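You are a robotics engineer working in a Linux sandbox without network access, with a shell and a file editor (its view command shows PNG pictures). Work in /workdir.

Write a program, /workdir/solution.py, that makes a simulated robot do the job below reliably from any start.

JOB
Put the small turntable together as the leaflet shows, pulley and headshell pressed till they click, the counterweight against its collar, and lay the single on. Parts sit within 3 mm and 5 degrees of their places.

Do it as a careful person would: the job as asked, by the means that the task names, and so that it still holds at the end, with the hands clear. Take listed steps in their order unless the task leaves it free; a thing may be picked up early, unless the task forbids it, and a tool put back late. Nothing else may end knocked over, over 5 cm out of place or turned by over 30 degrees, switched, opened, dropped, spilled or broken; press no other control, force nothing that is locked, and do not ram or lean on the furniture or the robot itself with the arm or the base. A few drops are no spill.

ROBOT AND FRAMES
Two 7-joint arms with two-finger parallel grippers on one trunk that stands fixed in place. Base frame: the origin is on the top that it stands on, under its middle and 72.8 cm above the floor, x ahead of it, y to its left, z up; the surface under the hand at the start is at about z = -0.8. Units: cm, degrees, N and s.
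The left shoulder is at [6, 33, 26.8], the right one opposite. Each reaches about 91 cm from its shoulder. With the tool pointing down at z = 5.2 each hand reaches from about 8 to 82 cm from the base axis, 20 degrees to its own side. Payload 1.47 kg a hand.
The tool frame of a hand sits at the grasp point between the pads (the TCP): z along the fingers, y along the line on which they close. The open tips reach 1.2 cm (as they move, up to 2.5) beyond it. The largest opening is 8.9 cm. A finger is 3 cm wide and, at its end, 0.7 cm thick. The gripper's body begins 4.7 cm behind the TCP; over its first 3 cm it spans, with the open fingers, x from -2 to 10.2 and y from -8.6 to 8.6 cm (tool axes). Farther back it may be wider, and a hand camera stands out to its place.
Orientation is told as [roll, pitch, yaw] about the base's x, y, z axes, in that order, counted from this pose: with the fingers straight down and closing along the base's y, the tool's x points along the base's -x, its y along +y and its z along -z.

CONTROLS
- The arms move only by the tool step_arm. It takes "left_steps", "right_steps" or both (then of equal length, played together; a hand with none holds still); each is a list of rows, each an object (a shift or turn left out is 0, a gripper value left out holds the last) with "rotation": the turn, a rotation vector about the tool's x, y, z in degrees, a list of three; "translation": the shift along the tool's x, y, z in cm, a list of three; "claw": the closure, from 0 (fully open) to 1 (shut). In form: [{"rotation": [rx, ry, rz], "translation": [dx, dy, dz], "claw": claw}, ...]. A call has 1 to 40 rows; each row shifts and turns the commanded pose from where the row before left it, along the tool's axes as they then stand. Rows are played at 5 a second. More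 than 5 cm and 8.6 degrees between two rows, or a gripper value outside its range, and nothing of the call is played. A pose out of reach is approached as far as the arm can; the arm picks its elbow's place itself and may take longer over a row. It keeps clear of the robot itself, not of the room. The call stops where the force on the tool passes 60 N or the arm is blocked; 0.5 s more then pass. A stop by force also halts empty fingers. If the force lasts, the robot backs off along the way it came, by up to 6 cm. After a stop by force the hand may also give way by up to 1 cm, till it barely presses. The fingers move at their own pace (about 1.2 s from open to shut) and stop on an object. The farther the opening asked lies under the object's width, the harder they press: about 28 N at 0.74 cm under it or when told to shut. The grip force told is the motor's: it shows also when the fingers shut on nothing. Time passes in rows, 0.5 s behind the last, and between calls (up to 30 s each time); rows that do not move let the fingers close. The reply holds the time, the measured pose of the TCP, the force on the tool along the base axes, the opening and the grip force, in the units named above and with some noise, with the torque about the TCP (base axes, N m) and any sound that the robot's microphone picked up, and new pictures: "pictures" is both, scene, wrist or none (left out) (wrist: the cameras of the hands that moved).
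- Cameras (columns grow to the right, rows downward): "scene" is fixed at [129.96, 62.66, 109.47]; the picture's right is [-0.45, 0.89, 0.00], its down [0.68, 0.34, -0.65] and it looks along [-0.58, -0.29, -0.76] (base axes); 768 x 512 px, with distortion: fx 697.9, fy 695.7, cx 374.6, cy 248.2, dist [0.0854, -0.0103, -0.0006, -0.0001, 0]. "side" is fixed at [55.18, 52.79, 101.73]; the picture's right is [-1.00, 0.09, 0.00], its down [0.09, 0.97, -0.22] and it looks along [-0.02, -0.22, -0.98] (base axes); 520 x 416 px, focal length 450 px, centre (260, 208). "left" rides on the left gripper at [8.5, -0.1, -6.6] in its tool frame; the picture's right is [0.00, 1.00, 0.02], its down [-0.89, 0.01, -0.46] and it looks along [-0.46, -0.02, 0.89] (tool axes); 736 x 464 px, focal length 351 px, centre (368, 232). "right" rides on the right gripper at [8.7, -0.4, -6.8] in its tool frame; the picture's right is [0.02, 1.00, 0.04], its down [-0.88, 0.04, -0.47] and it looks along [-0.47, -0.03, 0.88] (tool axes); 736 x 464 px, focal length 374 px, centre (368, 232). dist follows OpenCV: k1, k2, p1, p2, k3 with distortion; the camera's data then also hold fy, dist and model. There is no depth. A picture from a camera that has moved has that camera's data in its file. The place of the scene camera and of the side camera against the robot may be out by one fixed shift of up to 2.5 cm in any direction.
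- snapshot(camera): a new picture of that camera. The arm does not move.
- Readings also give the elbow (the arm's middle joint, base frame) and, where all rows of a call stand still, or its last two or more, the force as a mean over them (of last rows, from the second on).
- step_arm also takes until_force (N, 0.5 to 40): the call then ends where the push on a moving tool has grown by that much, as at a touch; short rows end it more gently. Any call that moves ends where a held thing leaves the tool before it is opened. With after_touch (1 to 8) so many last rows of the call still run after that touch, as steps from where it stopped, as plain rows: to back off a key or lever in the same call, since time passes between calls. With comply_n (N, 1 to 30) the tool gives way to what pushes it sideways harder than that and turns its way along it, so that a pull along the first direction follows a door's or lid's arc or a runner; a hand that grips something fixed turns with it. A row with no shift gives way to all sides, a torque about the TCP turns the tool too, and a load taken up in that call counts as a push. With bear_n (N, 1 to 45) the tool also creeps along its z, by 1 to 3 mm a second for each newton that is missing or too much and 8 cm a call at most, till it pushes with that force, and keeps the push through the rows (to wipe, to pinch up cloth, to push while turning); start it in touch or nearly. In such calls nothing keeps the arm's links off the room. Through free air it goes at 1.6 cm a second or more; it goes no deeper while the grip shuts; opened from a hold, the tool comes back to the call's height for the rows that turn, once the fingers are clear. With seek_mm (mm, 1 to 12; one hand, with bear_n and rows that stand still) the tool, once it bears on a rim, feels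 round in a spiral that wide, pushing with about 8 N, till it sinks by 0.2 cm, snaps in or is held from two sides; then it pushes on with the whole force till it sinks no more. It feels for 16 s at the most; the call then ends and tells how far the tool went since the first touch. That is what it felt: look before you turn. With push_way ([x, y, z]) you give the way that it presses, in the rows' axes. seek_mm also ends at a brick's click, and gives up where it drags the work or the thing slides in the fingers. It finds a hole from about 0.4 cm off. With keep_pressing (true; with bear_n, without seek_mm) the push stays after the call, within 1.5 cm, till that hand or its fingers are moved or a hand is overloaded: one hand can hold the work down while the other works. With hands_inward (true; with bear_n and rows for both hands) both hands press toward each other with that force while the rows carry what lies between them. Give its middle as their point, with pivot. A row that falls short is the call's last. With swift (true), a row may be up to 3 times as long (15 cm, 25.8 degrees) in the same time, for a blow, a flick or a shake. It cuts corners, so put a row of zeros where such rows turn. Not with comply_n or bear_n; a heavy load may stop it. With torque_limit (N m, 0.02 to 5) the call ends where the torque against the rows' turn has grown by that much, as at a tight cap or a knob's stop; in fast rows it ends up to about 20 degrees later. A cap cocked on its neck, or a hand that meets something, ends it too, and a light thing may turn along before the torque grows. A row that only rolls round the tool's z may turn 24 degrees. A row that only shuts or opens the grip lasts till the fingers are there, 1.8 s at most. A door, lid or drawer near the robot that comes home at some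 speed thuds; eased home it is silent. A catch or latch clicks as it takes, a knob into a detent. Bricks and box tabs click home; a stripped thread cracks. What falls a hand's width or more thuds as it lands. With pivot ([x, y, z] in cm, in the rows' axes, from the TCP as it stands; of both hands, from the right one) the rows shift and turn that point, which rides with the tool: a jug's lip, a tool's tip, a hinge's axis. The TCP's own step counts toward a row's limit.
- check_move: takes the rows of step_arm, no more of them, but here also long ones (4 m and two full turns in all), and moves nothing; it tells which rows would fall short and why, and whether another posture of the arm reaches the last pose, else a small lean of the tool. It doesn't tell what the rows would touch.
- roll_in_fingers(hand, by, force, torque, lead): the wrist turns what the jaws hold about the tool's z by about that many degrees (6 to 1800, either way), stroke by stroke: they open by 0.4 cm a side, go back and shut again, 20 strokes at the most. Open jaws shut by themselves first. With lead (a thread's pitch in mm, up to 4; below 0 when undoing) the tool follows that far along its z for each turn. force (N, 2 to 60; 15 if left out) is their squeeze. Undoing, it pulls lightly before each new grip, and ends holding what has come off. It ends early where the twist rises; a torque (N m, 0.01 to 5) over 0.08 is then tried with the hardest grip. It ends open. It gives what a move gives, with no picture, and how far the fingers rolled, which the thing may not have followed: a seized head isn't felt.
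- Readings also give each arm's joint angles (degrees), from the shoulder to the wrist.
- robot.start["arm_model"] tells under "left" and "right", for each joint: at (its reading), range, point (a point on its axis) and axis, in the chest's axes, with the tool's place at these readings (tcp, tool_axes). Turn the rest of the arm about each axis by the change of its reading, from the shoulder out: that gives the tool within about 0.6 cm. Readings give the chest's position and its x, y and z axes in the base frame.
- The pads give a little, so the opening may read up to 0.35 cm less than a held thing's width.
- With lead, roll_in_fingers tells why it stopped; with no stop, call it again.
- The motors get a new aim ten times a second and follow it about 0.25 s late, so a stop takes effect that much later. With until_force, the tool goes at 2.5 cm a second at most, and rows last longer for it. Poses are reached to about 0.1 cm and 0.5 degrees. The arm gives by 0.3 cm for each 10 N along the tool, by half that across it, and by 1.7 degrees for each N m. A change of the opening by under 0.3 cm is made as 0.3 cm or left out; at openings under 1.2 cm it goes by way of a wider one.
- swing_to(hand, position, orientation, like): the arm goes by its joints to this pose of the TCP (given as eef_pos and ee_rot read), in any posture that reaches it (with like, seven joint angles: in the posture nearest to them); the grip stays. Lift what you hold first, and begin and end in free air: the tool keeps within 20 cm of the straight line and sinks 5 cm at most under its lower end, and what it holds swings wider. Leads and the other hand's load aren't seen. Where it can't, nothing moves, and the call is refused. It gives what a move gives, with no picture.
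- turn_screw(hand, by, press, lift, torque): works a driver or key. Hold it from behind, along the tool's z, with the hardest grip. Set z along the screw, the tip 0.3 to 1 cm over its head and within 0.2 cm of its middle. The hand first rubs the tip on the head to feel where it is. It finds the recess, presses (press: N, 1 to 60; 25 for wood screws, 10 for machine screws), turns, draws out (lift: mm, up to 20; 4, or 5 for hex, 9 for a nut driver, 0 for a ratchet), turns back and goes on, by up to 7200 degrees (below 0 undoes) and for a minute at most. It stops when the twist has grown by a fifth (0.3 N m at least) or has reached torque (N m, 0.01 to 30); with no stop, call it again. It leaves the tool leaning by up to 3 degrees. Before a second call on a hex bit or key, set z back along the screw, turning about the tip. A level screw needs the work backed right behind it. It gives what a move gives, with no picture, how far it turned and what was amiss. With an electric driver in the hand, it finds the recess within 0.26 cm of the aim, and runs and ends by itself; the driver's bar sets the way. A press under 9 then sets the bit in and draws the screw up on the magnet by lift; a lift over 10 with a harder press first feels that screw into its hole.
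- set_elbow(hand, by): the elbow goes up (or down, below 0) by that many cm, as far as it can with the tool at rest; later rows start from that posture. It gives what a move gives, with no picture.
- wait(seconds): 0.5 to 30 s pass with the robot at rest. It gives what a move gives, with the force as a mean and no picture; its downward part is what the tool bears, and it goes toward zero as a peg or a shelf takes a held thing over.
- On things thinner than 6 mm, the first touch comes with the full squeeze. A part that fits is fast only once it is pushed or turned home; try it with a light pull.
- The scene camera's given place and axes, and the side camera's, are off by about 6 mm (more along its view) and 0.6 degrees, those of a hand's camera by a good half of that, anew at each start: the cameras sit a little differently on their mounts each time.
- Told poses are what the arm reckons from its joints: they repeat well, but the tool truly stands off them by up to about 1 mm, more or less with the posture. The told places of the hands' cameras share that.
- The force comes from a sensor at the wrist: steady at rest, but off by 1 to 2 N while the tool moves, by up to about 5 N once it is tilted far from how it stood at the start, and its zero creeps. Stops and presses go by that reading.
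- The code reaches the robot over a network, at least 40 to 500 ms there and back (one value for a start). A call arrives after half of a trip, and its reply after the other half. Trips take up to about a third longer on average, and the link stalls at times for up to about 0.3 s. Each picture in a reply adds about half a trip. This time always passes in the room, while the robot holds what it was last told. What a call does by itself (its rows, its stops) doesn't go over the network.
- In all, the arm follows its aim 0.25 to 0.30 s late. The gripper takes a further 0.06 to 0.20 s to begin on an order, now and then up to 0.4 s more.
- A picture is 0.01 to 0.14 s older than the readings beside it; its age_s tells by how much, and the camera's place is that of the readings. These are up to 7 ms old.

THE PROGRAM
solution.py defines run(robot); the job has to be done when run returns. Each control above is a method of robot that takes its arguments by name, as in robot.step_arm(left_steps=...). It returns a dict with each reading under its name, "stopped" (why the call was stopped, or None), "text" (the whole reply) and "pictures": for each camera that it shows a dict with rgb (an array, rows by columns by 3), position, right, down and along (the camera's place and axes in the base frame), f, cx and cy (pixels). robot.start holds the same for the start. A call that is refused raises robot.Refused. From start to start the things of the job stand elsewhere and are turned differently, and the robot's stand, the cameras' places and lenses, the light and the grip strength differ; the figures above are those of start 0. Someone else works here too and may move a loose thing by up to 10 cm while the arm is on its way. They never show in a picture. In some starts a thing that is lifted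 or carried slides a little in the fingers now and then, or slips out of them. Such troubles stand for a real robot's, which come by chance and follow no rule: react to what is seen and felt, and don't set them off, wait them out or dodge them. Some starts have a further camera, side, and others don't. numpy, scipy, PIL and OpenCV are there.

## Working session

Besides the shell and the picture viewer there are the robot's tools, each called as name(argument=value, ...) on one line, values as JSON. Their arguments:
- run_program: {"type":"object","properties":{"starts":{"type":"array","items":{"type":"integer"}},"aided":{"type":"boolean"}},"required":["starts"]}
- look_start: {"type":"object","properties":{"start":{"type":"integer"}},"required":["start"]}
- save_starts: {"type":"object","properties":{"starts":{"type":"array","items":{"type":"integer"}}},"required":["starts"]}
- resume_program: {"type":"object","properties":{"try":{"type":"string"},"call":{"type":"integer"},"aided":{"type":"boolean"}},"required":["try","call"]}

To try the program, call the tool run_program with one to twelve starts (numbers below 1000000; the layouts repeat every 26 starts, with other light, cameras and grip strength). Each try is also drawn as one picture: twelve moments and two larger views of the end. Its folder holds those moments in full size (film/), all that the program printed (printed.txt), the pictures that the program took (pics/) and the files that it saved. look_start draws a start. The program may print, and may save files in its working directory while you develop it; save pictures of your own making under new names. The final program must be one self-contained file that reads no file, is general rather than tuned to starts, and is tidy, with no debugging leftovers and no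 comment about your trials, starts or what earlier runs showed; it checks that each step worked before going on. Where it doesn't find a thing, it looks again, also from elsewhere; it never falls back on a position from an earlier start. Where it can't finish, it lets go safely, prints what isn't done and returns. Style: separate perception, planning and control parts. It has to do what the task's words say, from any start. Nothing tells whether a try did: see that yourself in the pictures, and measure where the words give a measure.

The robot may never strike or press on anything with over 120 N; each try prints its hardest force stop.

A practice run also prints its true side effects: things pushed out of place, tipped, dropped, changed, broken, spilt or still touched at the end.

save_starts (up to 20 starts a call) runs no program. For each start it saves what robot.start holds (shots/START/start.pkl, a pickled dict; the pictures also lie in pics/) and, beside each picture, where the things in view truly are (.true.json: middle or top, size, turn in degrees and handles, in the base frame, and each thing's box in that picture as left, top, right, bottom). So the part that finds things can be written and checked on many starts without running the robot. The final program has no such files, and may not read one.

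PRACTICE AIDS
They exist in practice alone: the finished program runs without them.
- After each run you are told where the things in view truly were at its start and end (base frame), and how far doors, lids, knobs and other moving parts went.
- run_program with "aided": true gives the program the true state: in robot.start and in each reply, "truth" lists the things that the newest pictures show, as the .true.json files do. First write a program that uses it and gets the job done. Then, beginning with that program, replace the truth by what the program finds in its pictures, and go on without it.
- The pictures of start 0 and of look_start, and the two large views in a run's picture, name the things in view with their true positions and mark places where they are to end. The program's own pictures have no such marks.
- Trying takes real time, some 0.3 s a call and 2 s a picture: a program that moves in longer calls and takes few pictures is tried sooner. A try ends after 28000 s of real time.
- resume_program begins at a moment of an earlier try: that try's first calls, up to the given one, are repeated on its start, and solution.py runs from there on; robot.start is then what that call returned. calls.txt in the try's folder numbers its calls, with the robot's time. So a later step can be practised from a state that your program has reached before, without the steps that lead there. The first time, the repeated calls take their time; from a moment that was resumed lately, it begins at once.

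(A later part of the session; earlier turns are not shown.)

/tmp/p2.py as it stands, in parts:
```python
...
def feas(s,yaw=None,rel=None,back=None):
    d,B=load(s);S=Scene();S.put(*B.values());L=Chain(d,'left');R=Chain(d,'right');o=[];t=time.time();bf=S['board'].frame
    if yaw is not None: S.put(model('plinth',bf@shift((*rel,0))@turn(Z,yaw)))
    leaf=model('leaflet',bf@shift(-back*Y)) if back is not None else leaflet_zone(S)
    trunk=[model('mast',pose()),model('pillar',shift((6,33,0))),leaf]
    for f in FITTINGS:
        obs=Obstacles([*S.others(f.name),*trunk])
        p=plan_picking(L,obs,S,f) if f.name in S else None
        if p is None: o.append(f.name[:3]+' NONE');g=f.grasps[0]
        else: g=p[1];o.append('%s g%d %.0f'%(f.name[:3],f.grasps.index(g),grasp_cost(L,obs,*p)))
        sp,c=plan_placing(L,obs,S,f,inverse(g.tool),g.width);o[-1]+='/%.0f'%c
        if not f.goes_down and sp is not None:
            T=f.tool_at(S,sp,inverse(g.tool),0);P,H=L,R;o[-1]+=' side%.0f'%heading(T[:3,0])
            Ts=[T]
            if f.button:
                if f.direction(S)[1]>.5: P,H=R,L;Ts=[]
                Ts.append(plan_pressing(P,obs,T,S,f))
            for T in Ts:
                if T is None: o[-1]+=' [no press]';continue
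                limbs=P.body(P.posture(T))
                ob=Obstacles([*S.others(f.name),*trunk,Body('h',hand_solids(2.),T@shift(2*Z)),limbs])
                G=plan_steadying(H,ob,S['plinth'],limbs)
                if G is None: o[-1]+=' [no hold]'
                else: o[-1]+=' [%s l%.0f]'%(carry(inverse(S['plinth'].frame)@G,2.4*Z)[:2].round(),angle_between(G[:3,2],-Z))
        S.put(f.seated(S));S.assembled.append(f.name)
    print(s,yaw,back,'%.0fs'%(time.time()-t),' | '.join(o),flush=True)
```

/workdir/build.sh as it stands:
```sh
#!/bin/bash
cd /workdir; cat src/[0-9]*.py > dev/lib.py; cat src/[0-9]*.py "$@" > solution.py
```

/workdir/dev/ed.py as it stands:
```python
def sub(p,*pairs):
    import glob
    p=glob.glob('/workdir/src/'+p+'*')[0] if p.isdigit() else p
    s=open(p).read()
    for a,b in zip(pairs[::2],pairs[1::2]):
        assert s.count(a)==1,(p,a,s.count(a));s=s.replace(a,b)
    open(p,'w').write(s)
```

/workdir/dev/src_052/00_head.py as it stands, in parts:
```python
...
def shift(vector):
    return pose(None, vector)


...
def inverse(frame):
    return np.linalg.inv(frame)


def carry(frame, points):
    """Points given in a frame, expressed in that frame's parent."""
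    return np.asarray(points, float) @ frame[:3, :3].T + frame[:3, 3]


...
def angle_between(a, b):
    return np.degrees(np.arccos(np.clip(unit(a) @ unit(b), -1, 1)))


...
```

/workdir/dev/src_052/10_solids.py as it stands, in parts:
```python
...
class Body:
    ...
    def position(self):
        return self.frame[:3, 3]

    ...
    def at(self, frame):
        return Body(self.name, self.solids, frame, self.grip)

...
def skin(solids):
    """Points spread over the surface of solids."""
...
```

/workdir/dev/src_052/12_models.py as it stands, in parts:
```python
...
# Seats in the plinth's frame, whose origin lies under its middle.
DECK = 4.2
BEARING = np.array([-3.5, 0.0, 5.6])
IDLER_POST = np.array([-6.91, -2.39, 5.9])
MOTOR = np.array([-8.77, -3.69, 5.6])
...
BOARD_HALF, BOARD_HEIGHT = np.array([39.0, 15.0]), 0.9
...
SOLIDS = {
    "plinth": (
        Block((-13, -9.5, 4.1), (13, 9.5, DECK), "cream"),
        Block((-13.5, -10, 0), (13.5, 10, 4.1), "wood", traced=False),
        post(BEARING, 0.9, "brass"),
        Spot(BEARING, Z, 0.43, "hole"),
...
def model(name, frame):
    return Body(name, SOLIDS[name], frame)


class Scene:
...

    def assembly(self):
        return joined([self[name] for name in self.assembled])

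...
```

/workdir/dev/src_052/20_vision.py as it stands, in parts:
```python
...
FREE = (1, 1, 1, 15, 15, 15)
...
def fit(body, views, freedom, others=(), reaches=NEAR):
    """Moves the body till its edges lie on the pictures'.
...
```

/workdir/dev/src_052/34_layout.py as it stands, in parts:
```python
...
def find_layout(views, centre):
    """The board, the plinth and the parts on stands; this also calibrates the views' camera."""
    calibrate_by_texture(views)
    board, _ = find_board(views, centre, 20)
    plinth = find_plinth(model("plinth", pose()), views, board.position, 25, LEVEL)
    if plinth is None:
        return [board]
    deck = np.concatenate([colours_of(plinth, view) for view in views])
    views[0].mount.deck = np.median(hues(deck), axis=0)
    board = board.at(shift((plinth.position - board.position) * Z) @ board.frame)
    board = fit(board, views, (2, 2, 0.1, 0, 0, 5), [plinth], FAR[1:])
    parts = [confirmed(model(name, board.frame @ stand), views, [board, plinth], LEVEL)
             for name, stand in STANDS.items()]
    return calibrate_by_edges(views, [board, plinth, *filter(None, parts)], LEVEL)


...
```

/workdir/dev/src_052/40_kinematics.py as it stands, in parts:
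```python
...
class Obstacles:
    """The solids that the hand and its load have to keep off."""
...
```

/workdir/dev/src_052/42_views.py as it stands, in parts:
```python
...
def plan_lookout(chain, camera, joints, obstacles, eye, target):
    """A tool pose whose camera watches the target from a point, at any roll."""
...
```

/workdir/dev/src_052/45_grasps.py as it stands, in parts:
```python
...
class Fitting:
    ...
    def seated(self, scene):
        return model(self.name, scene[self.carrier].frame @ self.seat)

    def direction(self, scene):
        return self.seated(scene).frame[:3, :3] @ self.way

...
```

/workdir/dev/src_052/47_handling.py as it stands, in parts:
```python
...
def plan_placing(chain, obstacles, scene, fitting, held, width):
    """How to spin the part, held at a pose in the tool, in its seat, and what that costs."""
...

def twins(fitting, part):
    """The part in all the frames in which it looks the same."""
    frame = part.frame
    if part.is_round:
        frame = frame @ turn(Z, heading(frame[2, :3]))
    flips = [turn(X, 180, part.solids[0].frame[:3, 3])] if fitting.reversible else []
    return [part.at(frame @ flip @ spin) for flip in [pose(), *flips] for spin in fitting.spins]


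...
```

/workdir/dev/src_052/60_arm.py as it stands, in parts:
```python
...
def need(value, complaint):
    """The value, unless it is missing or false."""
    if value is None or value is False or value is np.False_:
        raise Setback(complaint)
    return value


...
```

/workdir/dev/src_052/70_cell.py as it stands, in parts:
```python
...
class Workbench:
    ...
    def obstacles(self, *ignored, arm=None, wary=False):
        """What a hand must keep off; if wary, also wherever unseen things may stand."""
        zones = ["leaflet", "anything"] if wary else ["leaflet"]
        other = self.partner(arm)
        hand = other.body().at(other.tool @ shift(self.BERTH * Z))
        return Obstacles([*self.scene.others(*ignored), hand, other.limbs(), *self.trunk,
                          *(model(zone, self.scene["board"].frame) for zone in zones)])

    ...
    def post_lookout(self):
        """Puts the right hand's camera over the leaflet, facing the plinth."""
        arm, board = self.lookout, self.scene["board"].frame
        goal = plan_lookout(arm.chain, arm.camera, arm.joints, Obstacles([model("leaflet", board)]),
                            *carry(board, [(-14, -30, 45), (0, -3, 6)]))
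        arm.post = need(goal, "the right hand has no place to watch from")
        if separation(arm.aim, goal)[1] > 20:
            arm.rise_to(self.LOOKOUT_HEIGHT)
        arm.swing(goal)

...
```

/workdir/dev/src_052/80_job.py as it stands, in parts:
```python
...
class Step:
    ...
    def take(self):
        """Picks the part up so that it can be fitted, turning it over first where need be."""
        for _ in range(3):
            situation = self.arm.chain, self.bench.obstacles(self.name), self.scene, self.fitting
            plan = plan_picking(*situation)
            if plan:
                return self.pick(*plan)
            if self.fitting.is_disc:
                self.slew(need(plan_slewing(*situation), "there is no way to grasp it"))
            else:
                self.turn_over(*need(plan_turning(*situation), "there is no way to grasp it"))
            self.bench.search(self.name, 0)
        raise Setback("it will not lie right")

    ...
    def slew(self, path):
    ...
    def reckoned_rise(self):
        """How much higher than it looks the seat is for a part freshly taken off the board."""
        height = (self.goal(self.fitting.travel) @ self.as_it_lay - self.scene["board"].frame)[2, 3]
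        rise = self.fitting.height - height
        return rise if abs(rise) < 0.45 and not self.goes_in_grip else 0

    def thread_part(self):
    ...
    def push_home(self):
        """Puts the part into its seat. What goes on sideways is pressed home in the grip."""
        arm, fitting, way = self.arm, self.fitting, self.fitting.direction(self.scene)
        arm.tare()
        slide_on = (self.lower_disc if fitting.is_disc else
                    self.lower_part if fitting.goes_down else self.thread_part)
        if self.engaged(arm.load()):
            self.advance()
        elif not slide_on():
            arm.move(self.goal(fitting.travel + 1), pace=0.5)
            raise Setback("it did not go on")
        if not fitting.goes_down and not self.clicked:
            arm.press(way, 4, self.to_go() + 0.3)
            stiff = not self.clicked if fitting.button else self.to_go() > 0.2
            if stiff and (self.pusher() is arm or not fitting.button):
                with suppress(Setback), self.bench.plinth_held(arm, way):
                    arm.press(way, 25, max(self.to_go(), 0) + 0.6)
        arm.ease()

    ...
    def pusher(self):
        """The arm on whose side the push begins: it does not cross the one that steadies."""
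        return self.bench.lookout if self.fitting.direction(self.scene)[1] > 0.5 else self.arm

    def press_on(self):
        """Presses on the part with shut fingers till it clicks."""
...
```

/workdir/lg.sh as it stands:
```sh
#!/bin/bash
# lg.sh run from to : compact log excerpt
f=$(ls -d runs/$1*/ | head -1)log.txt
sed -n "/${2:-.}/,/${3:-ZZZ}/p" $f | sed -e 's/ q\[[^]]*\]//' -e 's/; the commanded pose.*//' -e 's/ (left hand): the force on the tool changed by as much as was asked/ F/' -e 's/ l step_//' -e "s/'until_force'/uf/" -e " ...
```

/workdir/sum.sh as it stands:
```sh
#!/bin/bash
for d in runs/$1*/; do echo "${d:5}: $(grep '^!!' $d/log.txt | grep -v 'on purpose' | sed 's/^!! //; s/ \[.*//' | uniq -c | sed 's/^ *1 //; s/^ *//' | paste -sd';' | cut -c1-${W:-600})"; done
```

```bash
cd /workdir && cat > /tmp/e.py <<'E'
exec(open('/workdir/dev/ed.py').read())
sub('12','''    def assembly(self):
''','''    def overhang(self):
        """How far the plinth is known to stand out behind the board."""
        if "plinth" not in self:
            return 0.0
        on_board = inverse(self["board"].frame) @ self["plinth"].frame
        return -BOARD_HALF[1] - carry(on_board, skin(SOLIDS["plinth"]))[:, 1].min()

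    def leaflet(self):
        """The zone in which the leaflet may stand: behind both the board and the plinth."""
        return model("leaflet", self["board"].frame @ shift(min(2.5 - self.overhang(), 0) * Y))

    def assembly(self):
''')
sub('34','''    board = board.at(shift((plinth.position - board.position) * Z) @ board.frame)
''','''    tipped = fit(plinth, views, FREE)
    if angle_between(tipped.up, Z) > 0.8:
        plinth = tipped
    top = carry(plinth.frame, FEET)[:, 2].max()
    board = board.at(shift((top - board.position[2]) * Z) @ board.frame)
''')
sub('12','''DECK = 4.2
''','''DECK = 4.2
FEET = np.array(list(product((-11, 11), (-7.5, 7.5), [0])))
''')
sub('47','''def twins(fitting, part):''','''def seat_in_reach(chain, obstacles, scene, fitting):
    return any(plan_placing(chain, obstacles, scene, fitting, inverse(grasp.tool), grasp.width)[1]
               < np.inf for grasp in fitting.grasps)


def twins(fitting, part):''')
sub('70','''        zones = ["leaflet", "anything"] if wary else ["leaflet"]
''','''        unseen = [model("anything", self.scene["board"].frame)] if wary else []
''','''*(model(zone, self.scene["board"].frame) for zone in zones)])''','''self.scene.leaflet(), *unseen])''',
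'''        arm, board = self.lookout, self.scene["board"].frame
        goal = plan_lookout(arm.chain, arm.camera, arm.joints, Obstacles([model("leaflet", board)]),
                            *carry(board, [(-14, -30, 45), (0, -3, 6)]))
''','''        arm, leaflet = self.lookout, self.scene.leaflet()
        goal = plan_lookout(arm.chain, arm.camera, arm.joints, Obstacles([leaflet]),
                            *carry(leaflet.frame, [(-14, -30, 45), (0, -3, 6)]))
''')
sub('80','''            if self.fitting.is_disc:
                self.slew(''','''            need(seat_in_reach(*situation), "its seat is out of reach")
            if self.fitting.is_disc:
                self.slew(''',
'''        height = (self.goal(self.fitting.travel) @ self.as_it_lay - self.scene["board"].frame)[2, 3]
        rise = self.fitting.height - height
        return rise if abs(rise) < 0.45 and not self.goes_in_grip else 0
''','''        if self.goes_in_grip or self.scene.overhang() > 4.5:
            return 0
        height = (self.goal(self.fitting.travel) @ self.as_it_lay - self.scene["board"].frame)[2, 3]
        rise = self.fitting.height - height
        return rise if abs(rise) < 0.45 else 0
''','''        """The arm on whose side the push begins: it does not cross the one that steadies."""
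        return self.bench.lookout if self.fitting.direction(self.scene)[1] > 0.5 else self.arm
''','''        """The arm on whose side the push begins: it does not cross the one that steadies."""
        offset = self.fitting.seated(self.scene).middle - self.scene["plinth"].position
        return self.bench.lookout if self.fitting.needs_steadying and offset[1] < 0 else self.arm
''','''            if stiff and (self.pusher() is arm or not fitting.button):''','''            if stiff and self.pusher() is arm:''')
E
python3 /tmp/e.py && ./build.sh && sed -i "s/leaflet_zone(S)/S.leaflet()/; s/if f.direction(S)\[1\]>.5:/if (f.seated(S).middle-S['plinth'].position)[1]<0:/" /tmp/p2.py && cat > /tmp/p3.py <<'E'
exec(open('/tmp/p2.py').read())
feas(25);feas(8,-90,(0,-7.6));feas(12,-90,(0,-7.6));feas(25,-90,(0,-2));feas(25,-45,(0,-4));feas(25,-135,(0,-4))
E
cat > /tmp/p4.py <<'E'
exec(open('/tmp/p2.py').read())
feas(0);feas(8,0,(0,-4));feas(12,0,(0,-4));feas(25,90,(0,-2));feas(25,45,(0,-4));feas(25,135,(0,-4))
E
export OMP_NUM_THREADS=1 OPENBLAS_NUM_THREADS=1; python3 /tmp/p3.py & python3 /tmp/p4.py > /tmp/o4; wait; cat /tmp/o4
```

```text
25 None None 48s pul g0 2/1 | idl g6 2/0 | hub g1 0/0 | pla g5 2/4 | ton g2 2/2 | cou g3 3/1 side179 [[ 5. -8.] l33] | hea g0 3/0 side3 [[2. 8.] l15] | ada g0 1/1 | sin g0 0/4
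8 -90 None 45s pul g0 1/1 | idl g0 4/0 | hub g1 0/0 | pla g0 2/3 | ton g0 1/1 | cou g3 1/1 side175 [[ 5. -8.] l33] | hea g1 2/0 side-5 [[2. 8.] l15] | ada g0 2/1 | sin g0 0/4
12 -90 None 48s pul g0 3/1 | idl g0 3/0 | hub g2 0/0 | pla g0 4/3 | ton g2 2/2 | cou g3 3/1 side-178 [no hold] | hea g0 3/0 side6 [[2. 8.] l15] | ada g0 2/1 | sin g0 0/4
25 -90 None 47s pul NONE/1 | idl g6 2/0 | hub g1 0/0 | pla g0 3/3 | ton g2 2/2 | cou NONE/1 side-176 [[-4. -9.] l33] | hea g0 3/0 side4 [[2. 8.] l15] | ada g0 1/1 | sin g0 1/4
25 -45 None 37s pul g8 4/1 | idl g6 2/0 | hub g5 0/0 | pla g5 2/6 | ton g2 2/1 | cou g3 3/0 side-131 [[ 2. -8.] l33] | hea g0 4/0 side49 [[2. 8.] l15] | ada g0 1/1 | sin g0 0/4
25 -135 None 60s pul NONE/1 | idl g6 2/0 | hub g1 0/0 | pla g0 3/5 | ton NONE/2 | cou g3 3/1 side143 [no hold] | hea g0 3/0 side-41 [[-4. -9.] l33] | ada g0 1/1 | sin g0 0/4
0 None None 46s pul g1 3/1 | idl g0 3/0 | hub g2 0/0 | pla g0 3/3 | ton g1 1/0 | cou g0 3/0 side-87 [[ 2. -8.] l15] | hea g0 5/0 side93 [[3. 8.] l15] | ada g6 0/1 | sin g0 3/4
8 0 None 36s pul g0 1/1 | idl g0 4/0 | hub g1 0/0 | pla g0 2/5 | ton g1 1/0 | cou g3 1/0 side-95 [[ 2. -8.] l15] | hea g0 3/0 side85 [[2. 8.] l15] | ada g0 2/1 | sin g0 1/4
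12 0 None 45s pul g0 3/1 | idl g0 3/0 | hub g2 0/0 | pla g0 4/3 | ton g2 2/1 | cou g0 3/0 side-84 [[-9. -8.] l0] | hea g0 5/0 side96 [[3. 8.] l15] | ada g0 2/1 | sin g0 1/4
25 90 None 66s pul NONE/1 | idl g6 2/0 | hub g1 0/0 | pla g0 3/6 | ton g2 2/2 | cou NONE/0 side4 [[-4.  9.] l15] | hea g5 4/0 side4 [[3. 8.] l33] [[-4.  9.] l33] | ada g0 1/1 | sin g0 1/4
25 45 None 64s pul NONE/1 | idl g6 2/0 | hub g1 0/0 | pla g5 2/3 | ton g2 2/1 | cou g0 3/0 side-41 [[ 2. -8.] l15] | hea g4 3/1 side139 [[-4.  9.] l33] [[-4. -9.] l15] | ada g0 1/1 | sin g0 0/4
25 135 None 57s pul g7 4/1 | idl g6 2/0 | hub g1 0/0 | pla NONE/inf | ton g2 2/1 | cou g3 3/0 side49 [[-4.  9.] l15] | hea g0 3/0 side-131 [[2. 8.] l15] [[5. 8.] l15] | ada g0 1/1 | sin g0 0/4
```

```bash
cd /workdir && ./build.sh dev/dbg.py dev/hook.py
```

```text
(no output)
```

run_program(starts=[25,51,77,103], aided=true)

```text
start 25: the program ran to its end; ended at 708 s after 358 calls; force stops 0; side effects: none; picture: runs/054_start25/film.png
truly, at the start (base frame, cm): turntable plinth middle [52.4, 18.1, 5.2], turned -87.0 degrees; idler wheel middle [64.6, 42.3, 0.7], turned -38.0 degrees; platter hub middle [80.2, 36.5, 3.2], turned -83.0 degrees; teal platter middle [28.3, 20.3, 3.3], turned 67.0 degrees; tone arm middle [16.0, 24.3, 4.7], turned -176.0 degrees; counterweight middle [40.6, 36.2, 1.8], turned -176.0 degrees; centre adaptor middle [68.9, 39.3, 1.3], turned 80.0 degrees; vinyl single middle [78.2, 23.7, 3.1], turned -16.0 degrees; motor pulley middle [53.1, 36.3, 1.3], turned 65.0 degrees; headshell middle [31.0, 34.0, 1.6], turned -128.0 degrees; leaflet middle [50.1, -9.5, 12.9], turned -178.0 degrees; red work board middle [52.2, 25.7, 2.9], turned -176.0 degrees
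truly, at the end (base frame, cm): turntable plinth middle [52.5, 18.1, 5.2], turned -87.0 degrees; idler wheel middle [49.6, 24.8, 6.9], turned -42.0 degrees; platter hub middle [52.3, 21.5, 7.2], turned 172.0 degrees; teal platter middle [52.3, 21.5, 8.2], turned 104.0 degrees; tone arm middle [55.3, 8.7, 8.4], turned -87.0 degrees; counterweight middle [61.7, 9.0, 9.3], turned -87.0 degrees; centre adaptor middle [52.3, 21.5, 9.4], turned 78.0 degrees; vinyl single middle [52.3, 21.6, 8.8], turned -85.0 degrees; headshell middle [46.0, 7.4, 9.2], turned -87.0 degrees; red work board middle [52.2, 25.7, 2.9], turned -176.0 degrees; leaflet middle [50.1, -9.5, 12.9], turned -178.0 degrees
The turntable is put together.

start 51: the program ran to its end; ended at 759 s after 401 calls; force stops 0; side effects: none; picture: runs/054_start51/film.png
truly, at the start (base frame, cm): turntable plinth middle [52.4, 18.1, 5.2], turned -87.0 degrees; idler wheel middle [64.6, 42.3, 0.7], turned -38.0 degrees; platter hub middle [80.2, 36.5, 3.2], turned -83.0 degrees; teal platter middle [28.3, 20.3, 3.3], turned 67.0 degrees; tone arm middle [16.0, 24.3, 4.7], turned -176.0 degrees; counterweight middle [40.6, 36.2, 1.8], turned -176.0 degrees; centre adaptor middle [68.9, 39.3, 1.3], turned 80.0 degrees; vinyl single middle [78.2, 23.7, 3.1], turned -16.0 degrees; motor pulley middle [53.1, 36.3, 1.3], turned 65.0 degrees; headshell middle [31.0, 34.0, 1.6], turned -128.0 degrees; leaflet middle [50.1, -9.5, 12.9], turned -178.0 degrees; red work board middle [52.2, 25.7, 2.9], turned -176.0 degrees
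truly, at the end (base frame, cm): turntable plinth middle [52.4, 18.0, 5.2], turned -86.0 degrees; idler wheel middle [49.6, 24.7, 6.9], turned -40.0 degrees; platter hub middle [52.2, 21.5, 7.2], turned 167.0 degrees; teal platter middle [52.2, 21.5, 8.2], turned 108.0 degrees; tone arm middle [55.2, 8.6, 8.4], turned -87.0 degrees; counterweight middle [61.6, 9.0, 9.3], turned 93.0 degrees; centre adaptor middle [52.2, 21.5, 9.4], turned 82.0 degrees; vinyl single middle [52.3, 21.5, 8.8], turned -86.0 degrees; motor pulley middle [48.1, 26.5, 6.8], turned -2.0 degrees; headshell middle [46.0, 7.4, 9.2], turned -87.0 degrees; red work board middle [52.2, 25.7, 2.9], turned -176.0 degrees; leaflet middle [50.1, -9.5, 12.9], turned -178.0 degrees
The turntable is put together.

start 77: the program ran to its end; ended at 685 s after 377 calls; force stops 0; side effects: none; picture: runs/054_start77/film.png
truly, at the start (base frame, cm): turntable plinth middle [52.4, 18.1, 5.2], turned -87.0 degrees; idler wheel middle [64.6, 42.4, 0.6], turned -37.0 degrees; platter hub middle [80.2, 36.4, 3.2], turned -83.0 degrees; teal platter middle [28.3, 20.3, 3.3], turned 67.0 degrees; tone arm middle [16.0, 24.3, 4.7], turned -176.0 degrees; counterweight middle [40.6, 36.2, 1.8], turned -176.0 degrees; centre adaptor middle [68.9, 39.3, 1.3], turned 80.0 degrees; vinyl single middle [78.2, 23.7, 3.1], turned -16.0 degrees; motor pulley middle [53.1, 36.3, 1.3], turned 65.0 degrees; headshell middle [31.0, 34.0, 1.6], turned -128.0 degrees; leaflet middle [50.1, -9.5, 12.9], turned -178.0 degrees; red work board middle [52.2, 25.7, 2.9], turned -176.0 degrees
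truly, at the end (base frame, cm): turntable plinth middle [52.3, 17.5, 5.2], turned -88.0 degrees; idler wheel middle [49.7, 24.3, 6.9], turned -28.0 degrees; platter hub middle [52.2, 21.0, 7.2], turned 170.0 degrees; teal platter middle [52.2, 21.0, 8.2], turned 107.0 degrees; tone arm middle [54.9, 8.1, 8.4], turned -88.0 degrees; counterweight middle [61.3, 8.2, 9.2], turned -88.0 degrees; centre adaptor middle [52.2, 20.9, 9.4], turned 92.0 degrees; vinyl single middle [52.2, 21.0, 8.8], turned -83.0 degrees; motor pulley middle [48.3, 26.1, 6.8], turned 10.0 degrees; headshell middle [45.6, 7.1, 9.1], turned -88.0 degrees; red work board middle [52.2, 25.7, 2.9], turned -176.0 degrees; leaflet middle [50.1, -9.5, 12.9], turned -178.0 degrees
The turntable is put together.

start 103: the program ran to its end; ended at 870 s after 491 calls; force stops 0; side effects: none; picture: runs/054_start103/film.png
truly, at the start (base frame, cm): turntable plinth middle [52.4, 18.1, 5.2], turned -87.0 degrees; idler wheel middle [64.6, 42.4, 0.6], turned -38.0 degrees; platter hub middle [80.2, 36.5, 3.2], turned -83.0 degrees; teal platter middle [28.3, 20.3, 3.3], turned 67.0 degrees; tone arm middle [16.0, 24.3, 4.7], turned -176.0 degrees; counterweight middle [40.6, 36.2, 1.8], turned -176.0 degrees; centre adaptor middle [68.9, 39.3, 1.3], turned 80.0 degrees; vinyl single middle [78.2, 23.7, 3.1], turned -16.0 degrees; motor pulley middle [53.1, 36.3, 1.3], turned 65.0 degrees; headshell middle [31.0, 34.0, 1.6], turned -128.0 degrees; leaflet middle [50.1, -9.5, 12.9], turned -178.0 degrees; red work board middle [52.2, 25.7, 2.9], turned -176.0 degrees
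truly, at the end (base frame, cm): turntable plinth middle [52.3, 18.0, 5.2], turned -86.0 degrees; idler wheel middle [49.5, 24.7, 6.9], turned -27.0 degrees; platter hub middle [52.1, 21.5, 7.2], turned 172.0 degrees; teal platter middle [52.1, 21.5, 8.2], turned 104.0 degrees; tone arm middle [55.2, 8.6, 8.4], turned -86.0 degrees; counterweight middle [61.6, 9.0, 9.3], turned -86.0 degrees; centre adaptor middle [52.1, 21.4, 9.4], turned 82.0 degrees; vinyl single middle [52.0, 21.4, 8.8], turned 40.0 degrees; headshell middle [45.9, 7.3, 9.2], turned -86.0 degrees; leaflet middle [50.1, -9.5, 12.9], turned -178.0 degrees; red work board middle [52.2, 25.7, 2.9], turned -176.0 degrees
The turntable is put together.
```

```bash
cd /workdir && ./sum.sh 054; for s in 25 51 77 103; do echo == $s; grep '^====\|^-- \(press_on\|push_home\|let_go\)' runs/054_start$s/log.txt | sed 's/ rss.*//; s/==== -- //; s/-- //' | paste -sd' ' | cut -c1-1100; done; W=150 ./lg.sh 054_start77 "push_home counterweight" "attempt 0 adaptor" | grep -v "^best_fit\|^wide_fit\|^-- measure" | awk 'NR<130'
```

```text
054_start103/: 2 single: it did not go on;The turntable is put together.
054_start25/: headshell: the fingers missed it;The turntable is put together.
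054_start51/: counterweight: it slipped out of the fingers;The turntable is put together.
054_start77/: 2 counterweight: it is not to be made out in the fingers;The turntable is put together.
== 25
attempt 0 pulley @26 push_home pulley @46 let_go pulley @48 press_on pulley @51 attempt 0 idler @59 push_home idler @80 let_go idler @84 attempt 0 hub @87 push_home hub @110 let_go hub @113 attempt 0 platter @116 push_home platter @135 let_go platter @139 attempt 0 tone arm @142 push_home tone arm @166 let_go tone arm @169 attempt 0 counterweight @172 push_home counterweight @193 let_go counterweight @198 attempt 0 headshell @201 attempt 1 headshell @215 push_home headshell @243 let_go headshell @248 press_on headshell @251 attempt 0 adaptor @296 push_home adaptor @316 let_go adaptor @318 attempt 0 single @321 push_home single @340 let_go single @348 inspect single @351
== 51
attempt 0 pulley @26 push_home pulley @42 let_go pulley @46 press_on pulley @49 attempt 0 idler @58 push_home idler @74 let_go idler @79 attempt 0 hub @82 push_home hub @101 let_go hub @105 attempt 0 platter @108 push_home platter @130 let_go platter @134 attempt 0 tone arm @137 push_home tone arm @164 let_go tone arm @166 attempt 0 counterweight @169 attempt 1 counterweight @182 push_home counterweight @241 let_go counterweight @249 attempt 0 headshell @252 push_home headshell @275 let_go headshell @294 press_on headshell @297 attempt 0 adaptor @342 push_home adaptor @363 let_go adaptor @365 attempt 0 single @368 push_home single @385 let_go single @391 inspect single @394
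== 77
attempt 0 pulley @24 push_home pulley @40 let_go pulley @42 press_on pulley @45 attempt 0 idler @54 push_home idler @75 let_go idler @80 attempt 0 hub @83 push_home hub @103 let_go hub @105 attempt 0 platter @108 push_home platter @128 let_go platter @132 attempt 0 tone arm @135 push_home tone arm @162 let_go tone arm @168 attempt 0 counterweight @171 attempt 1 counterweight @187 attempt 2 counterweight @191 push_home counterweight @229 let_go counterweight @243 attempt 0 headshell @246 push_home headshell @263 let_go headshell @269 press_on headshell @272 attempt 0 adaptor @315 push_home adaptor @334 let_go adaptor @336 attempt 0 single @339 push_home single @359 let_go single @367 inspect single @370
== 103
attempt 0 pulley @25 push_home pulley @42 let_go pulley @44 press_on pulley @47 attempt 0 idler @58 push_home idler @77 let_go idler @82 attempt 0 hub @85 push_home hub @104 let_go hub @108 attempt 0 platter @111 push_home platter @132 let_go platter @145 attempt 0 tone arm @148 push_home tone arm @174 let_go tone arm @176 attempt 0 counterweight @179 push_home counterweight @199 let_go counterweight @206 attempt 0 headshell @209 push_home headshell @228 let_go headshell @233 press_on headshell @236 attempt 0 adaptor @280 push_home adaptor @298 let_go adaptor @300 attempt 0 single @303 push_home single @329 attempt 1 single @377 push_home single @385 attempt 2 single @434 push_home single @474 let_go single @481 inspect single @484
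-- push_home counterweight @229
  #230 430.1 3  p[64.38,7.76,10.94] r[16.7,0.0,1.2] F[0.1,0.6,-0.5] w2.3 
reckoned_rise: 0.00 
  #231 431.0 1  p[64.38,7.76,10.94] r[16.7,0.0,1.2] F[0.1,0.6,-0.5] w2.3 
  #232 431.8 1  p[64.24,7.76,10.99] r[17.0,-0.4,1.2] F[0.3,0.6,-0.6] w2.3 
to_go: 2.63 
  ~ counterweight [63.8, 8.3, 9.2] -> [63.5, 8.4, 9.1] -89.0 90
  #233 434.2 30 {uf: 4} p[63.95,7.82,10.97] r[16.9,-0.7,1.2] F[1.0,0.6,-0.8] w2.3 stopped in row 8 F
  ~ counterweight [63.5, 8.4, 9.1] -> [63.8, 8.4, 9.2] -89.0 90
  #234 435.1 1  p[64.22,7.9,11.05] r[16.4,0.0,1.2] F[-0.2,0.5,-0.4] w2.3 
  #235 436.0 1  p[64.34,7.83,10.95] r[16.7,0.1,0.8] F[0.1,0.5,-0.2] w2.3 
  #236 436.8 1  p[64.34,7.86,10.95] r[16.6,0.1,0.9] F[0.1,0.5,-0.6] w2.3 
  #237 437.7 1  p[64.31,7.95,11.0] r[16.8,-0.2,1.2] F[0.3,0.6,0.1] w2.3 
  #238 438.6 1  p[64.27,7.76,11.0] r[16.8,-0.1,1.2] F[0.0,0.5,-0.7] w2.3 
to_go: 2.66 
  ~ counterweight [63.8, 8.3, 9.2] -> [63.5, 8.4, 9.2] -89.0 90
  #239 440.9 31 {uf: 4} p[63.94,7.84,10.97] r[16.8,-0.1,1.2] F[0.8,0.4,-0.7] w2.3 stopped in row 8 F
  ~ counterweight [63.5, 8.4, 9.2] -> [63.8, 8.2, 9.2] -89.0 90
  #240 441.8 1  p[64.26,7.64,10.96] r[16.8,-0.1,1.2] F[-0.1,0.7,-0.4] w2.3 
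to_go: 2.64 
  ~ counterweight [63.8, 8.2, 9.2] -> [61.1, 8.2, 9.2] -89.0 90
  #241 448.5 30 {uf: 4} p[61.53,7.62,11.06] r[16.8,-0.1,1.2] F[1.5,1.6,2.6] w2.3 
to_go: -0.09 
  #242 449.4 1  p[61.47,7.66,11.12] r[16.8,-0.3,1.2] F[4.8,1.1,-0.3] w2.3 
to_go: -0.14 
  #243 450.2 1  p[61.47,7.65,11.14] r[16.8,-0.4,1.1] F[2.0,0.8,-0.9] w2.3 
-- let_go counterweight @243
  #244 451.5 1  p[61.47,7.65,11.17] r[16.8,-0.4,1.2] F[0.3,0.7,0.0] w3.24 
  #245 453.8 7  p[61.41,6.49,14.94] r[16.8,-0.4,1.1] F[0.1,0.6,-0.5] w3.24 
sits: True [0.01 0.03] 
==== -- attempt 0 headshell @246 rss 235
sits: False [13.68 26.84] 
-- take headshell @246
plan_picking: grasp 4 side -38 cost 2.9 
  #247 456.0 1  p[61.4,6.53,14.96] r[16.8,-0.4,1.1] F[0.4,0.4,-0.1] w3.96 
  #248 461.2 22  p[29.27,38.6,12.7] r[0.2,-14.9,141.9] F[0.1,0.6,0.0] w3.96 
track_part: headshell [31.02 34.08  1.53] tilt 0.0 yaw 142.2 ERR [ 0.02  0.08 -0.07] (tilt 90 yaw -128.0) 
  #250 462.9 1  p[29.29,38.59,12.72] r[0.1,-14.8,141.9] F[0.2,0.7,0.2] w2.77 
  #251 464.6 5  p[33.2,33.28,6.34] r[0.1,-14.9,141.9] F[0.1,0.5,0.2] w2.77 
track_part: headshell [31.03 34.08  1.55] tilt 0.0 yaw 141.7 ERR [ 0.03  0.08 -0.05] (tilt 90 yaw -128.0) 
  #253 465.9 1  p[33.21,33.27,6.33] r[0.2,-14.8,141.9] F[0.2,0.6,0.5] w2.77 
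  #254 468.6 10 {uf: 7} p[32.57,33.78,3.45] r[0.2,-14.8,141.9] F[0.1,0.7,0.4] w2.77 
  #255 470.0 1  p[32.57,33.78,3.45] r[0.2,-14.9,141.9] F[0.2,0.6,0.5] w1.58 
  #256 471.3 3  p[32.57,33.78,3.45] r[0.2,-14.9,141.9] F[0.2,0.7,0.3] w1.58 
  ~ headshell [31.1, 34.0, 1.6] -> [31.1, 34.0, 5.6] -128.0 90
  #257 473.4 7  p[32.6,33.77,7.47] r[0.2,-14.8,141.9] F[0.1,0.3,0.2] w1.58 
-- offer headshell @257
  ~ headshell [31.1, 34.0, 5.6] -> [39.9, 8.5, 18.3] -89.0 90
  #258 476.2 10  p[41.22,9.24,20.13] r[-1.5,-14.7,-178.1] F[0.1,0.8,0.1] w1.58 
  #259 477.3 l swing 0  p[41.22,9.22,20.17] r[-1.5,-14.7,-178.1] F[0.0,0.4,0.3] w1.58 
measure_load: headshell [39.74  8.55 18.24] tilt 2.2 yaw -178.2 ERR [-0.16  0.05 -0.06] (tilt 90 yaw -89.0) | held [-1.52 -0.02  1.98] [-0.23  0.   -0
  ~ headshell [39.9, 8.5, 18.3] -> [43.7, 7.2, 8.7] -89.0 92
  #261 479.7 5  p[44.94,7.81,10.65] r[-1.8,-12.7,-178.2] F[0.0,0.7,0.0] w1.58 
measure_load: headshell [43.54  7.2   8.63] tilt 1.9 yaw -178.4 ERR [-0.16  0.   -0.17] (tilt 92 yaw -89.0) | held [-1.49 -0.06  2.01] [-0.23  0.   -0
  ~ headshell [43.7, 7.2, 8.8] -> [44.5, 7.2, 9.3] -89.0 91
  #263 482.0 2  p[45.74,7.85,11.13] r[-1.3,-13.4,-178.6] F[0.3,0.4,0.3] w1.58 
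-- push_home headshell @263
  #264 483.3 3  p[45.72,7.84,11.12] r[-1.3,-13.4,-178.7] F[0.2,0.3,0.3] w1.58 
reckoned_rise: 0.00 
  #265 484.2 1  p[45.72,7.84,11.12] r[-1.3,-13.4,-178.7] F[0.3,0.3,0.2] w1.58 
to_go: 1.04 
  ~ headshell [44.4, 7.2, 9.3] -> [45.3, 7.1, 9.2] -89.0 91
  #266 487.7 14 {uf: 4} p[46.61,7.81,11.01] r[-1.3,-13.8,-178.7] F[0.1,0.6,0.2] w1.58 stopped in row 14 F
to_go: 0.15 
  #267 488.5 1  p[46.66,7.81,11.04] r[-1.4,-14.1,-178.8] F[-2.6,0.5,0.2] w1.58 
  #268 489.4 1  p[46.69,7.83,10.97] r[-1.4,-14.2,-178.8] F[-4.2,0.6,0.7] w1.58 
  #269 490.5 2  p[46.67,7.84,11.03] r[-1.4,-13.9,-178.8] F[-1.2,0.4,0.1] w1.58 
-- let_go headshell @269
  ~ headshell [45.4, 7.2, 9.2] -> [45.2, 7.1, 9.0] -89.0 95
  #270 491.8 1  p[46.67,7.84,11.03] r[-1.4,-13.9,-178.8] F[-0.1,0.4,0.4] w2.59 
  #271 493.9 7  p[47.53,7.78,14.92] r[-1.4,-13.9,-178.7] F[0.0,0.5,0.3] w2.59 
-- press_on headshell @272
  #273 497.6 11  p[33.63,33.89,20.58] r[-28.8,-8.3,-107.8] F[0.1,0.7,0.4] w2.59 
  #274 499.2 1  p[33.66,33.87,20.57] r[-28.8,-8.3,-107.9] F[0.1,0.5,0.5] w8.89 
  #275 501.3 r step_ 1  p[45.74,-6.52,36.6] r[47.0,42.3,-31.8] F[-0.5,-0.2,0.2] w0.0 
  #276 503.5 r step_ 7  p[44.19,-2.77,30.24] r[31.2,32.8,-74.9] F[-0.4,-0.4,0.1] w0.0 
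  #277 504.9 r swing 0  p[44.2,-2.77,30.12] r[31.2,32.8,-75.3] F[-0.4,-0.3,0.3] w0.0 
  #278 506.6 r step_ 5  p[43.3,-0.59,30.11] r[23.1,26.4,-99.3] F[-0.4,-0.2,-0.1] w0.0 
  #279 508.0 r swing 0  p[43.32,-0.52,30.12] r[23.2,26.2,-99.2] F[-0.5,-0.1,-0.3] w0.0 
  #280 512.1 r step_ 17  p[39.94,7.69,11.17] r[0.2,0.0,-178.5] F[-0.4,-0.1,-0.2] w0.0 
  #281 513.4 r step_ 3  p[39.94,7.71,11.21] r[0.2,0.1,-178.5] F[-0.5,0.0,-0.1] w0.0 
  #282 516.8 r step_ 14 {uf: 4} p[41.63,7.87,11.24] r[0.2,0.1,-178.5] F[-1.7,-0.2,0.4] w0.0 stopped in row 14 (right hand): the force on the tool chan
  #283 526.0 1  p[33.66,33.87,20.56] r[-28.8,-8.3,-107.9] F[0.4,0.5,0.5] w0.0 
  #284 529.1 12  p[61.97,17.13,13.64] r[10.6,-10.7,179.0] F[0.2,0.8,0.6] w0.0 
  #285 530.4 3  p[61.99,17.16,13.6] r[10.6,-10.7,179.1] F[0.0,0.8,0.5] w0.0 
  #286 535.3 22 {uf: 4} p[60.73,15.92,7.17] r[10.6,-10.7,179.1] F[-0.2,0.3,1.3] w0.0 stopped in row 21 F
  #287 536.1 1  p[60.77,15.91,7.16] r[10.6,-10.5,179.2] F[-1.0,1.3,5.4] w0.0 
  #288 537.0 1  p[60.74,15.92,7.15] r[10.6,-10.0,179.2] F[-0.6,1.3,7.8] w0.0 
  #289 537.9 1  p[60.73,15.92,7.15] r[10.7,-9.7,179.2] F[-0.6,1.3,11.6] w0.0 
  #290 538.8 1  p[60.72,15.92,7.14] r[10.7,-9.4,179.2] F[0.4,1.1,13.6] w0.0 
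  #291 539.7 1  p[60.7,15.92,7.13] r[10.8,-9.1,179.2] F[0.3,1.2,17.5] w0.0 
  #292 540.6 1  p[60.69,15.92,7.12] r[10.8,-8.8,179.2] F[1.0,1.1,20.3] w0.0 
  #293 541.5 1  p[60.68,15.92,7.12] r[10.9,-8.5,179.2] F[0.9,1.2,24.3] w0.0 
  #294 542.4 1  p[60.67,15.92,7.07] r[10.9,-8.2,179.2] F[1.9,1.0,26.2] w0.0 
  #295 543.2 1  p[60.65,15.92,7.06] r[11.0,-7.8,179.2] F[2.8,1.5,29.5] w0.0 
  #296 544.1 1  p[60.64,15.93,7.05] r[11.0,-7.5,179.2] F[4.0,1.3,31.6] w0.0 
  #297 545.0 1  p[60.62,15.93,7.04] r[11.1,-7.2,179.2] F[4.1,1.3,35.5] w0.0 
  #298 545.9 1  p[60.61,15.92,7.05] r[11.1,-6.9,179.2] F[5.7,1.0,35.8] w0.0 
  #299 546.8 1  p[60.6,15.92,7.05] r[11.1,-6.9,179.3] F[4.7,1.2,37.8] w0.0 
  #300 547.7 r step_ 1  p[41.73,7.88,11.34] r[0.2,0.0,-178.3] F[-4.2,-0.3,1.4] w0.0 
  #301 548.5 r step_ 1  p[41.75,7.95,11.37] r[0.4,-0.4,-178.3] F[-8.7,-2.0,2.5] w0.0 
  #302 549.4 r step_ 1  p[41.79,7.92,11.35] r[0.5,-0.6,-178.1] F[-11.1,-2.0,2.4] w0.0 
  #303 550.3 r step_ 1  p[41.88,7.91,11.38] r[0.5,-0.8,-178.0] F[-14.6,-2.1,2.5] w0.0 
  #304 551.2 r step_ 1  p[42.02,7.9,11.41] r[0.5,-1.1,-178.0] F[-17.9,-3.8,3.6] w0.0 heard: snap
  #305 552.9 r step_ 5  p[42.02,7.87,11.5] r[0.6,-1.3,-178.3] F[-3.1,-1.4,0.8] w0.0 
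  #306 555.4 9  p[61.99,17.17,13.54] r[10.9,-10.0,179.0] F[0.3,0.3,0.2] w0.0 
  #307 558.5 12  p[33.72,33.92,20.31] r[-28.5,-8.3,-108.2] F[0.6,0.7,0.4] w0.0 
  #308 560.6 1  p[33.68,33.92,20.29] r[-28.6,-8.3,-107.9] F[0.2,0.5,0.5] w8.89 
  #309 562.5 r step_ 6  p[39.95,7.72,11.24] r[-0.2,0.0,-178.7] F[-0.2,0.1,-0.1] w0.0 
  #310 567.5 r step_ 21  p[44.55,-3.51,31.22] r[33.6,35.0,-66.9] F[-0.5,0.2,0.4] w0.0 
  #311 569.0 r swing 0  p[44.52,-3.48,31.23] r[33.8,34.9,-66.7] F[-0.4,-0.1,0.4] w0.0 
  #312 571.0 r step_ 6  p[45.73,-6.57,36.58] r[47.0,42.0,-31.9] F[-0.3,0.0,0.4] w0.0 
  #313 572.3 r swing 0  p[45.71,-6.52,36.56] r[46.9,42.1,-32.0] F[-0.4,-0.3,0.4] w0.0 
  #314 573.2 r step_ 1  p[45.7,-6.53,36.59] r[47.0,42.1,-32.0] F[-0.2,-0.2,0.5] w0.0 
  #315 575.3 r step_ 1  p[45.7,-6.53,36.57] r[47.0,42.1,-32.0] F[-0.4,-0.3,0.5] w8.86 
sits: True [0.12 0.18] 
==== -- attempt 0 adaptor @315 rss 235
```

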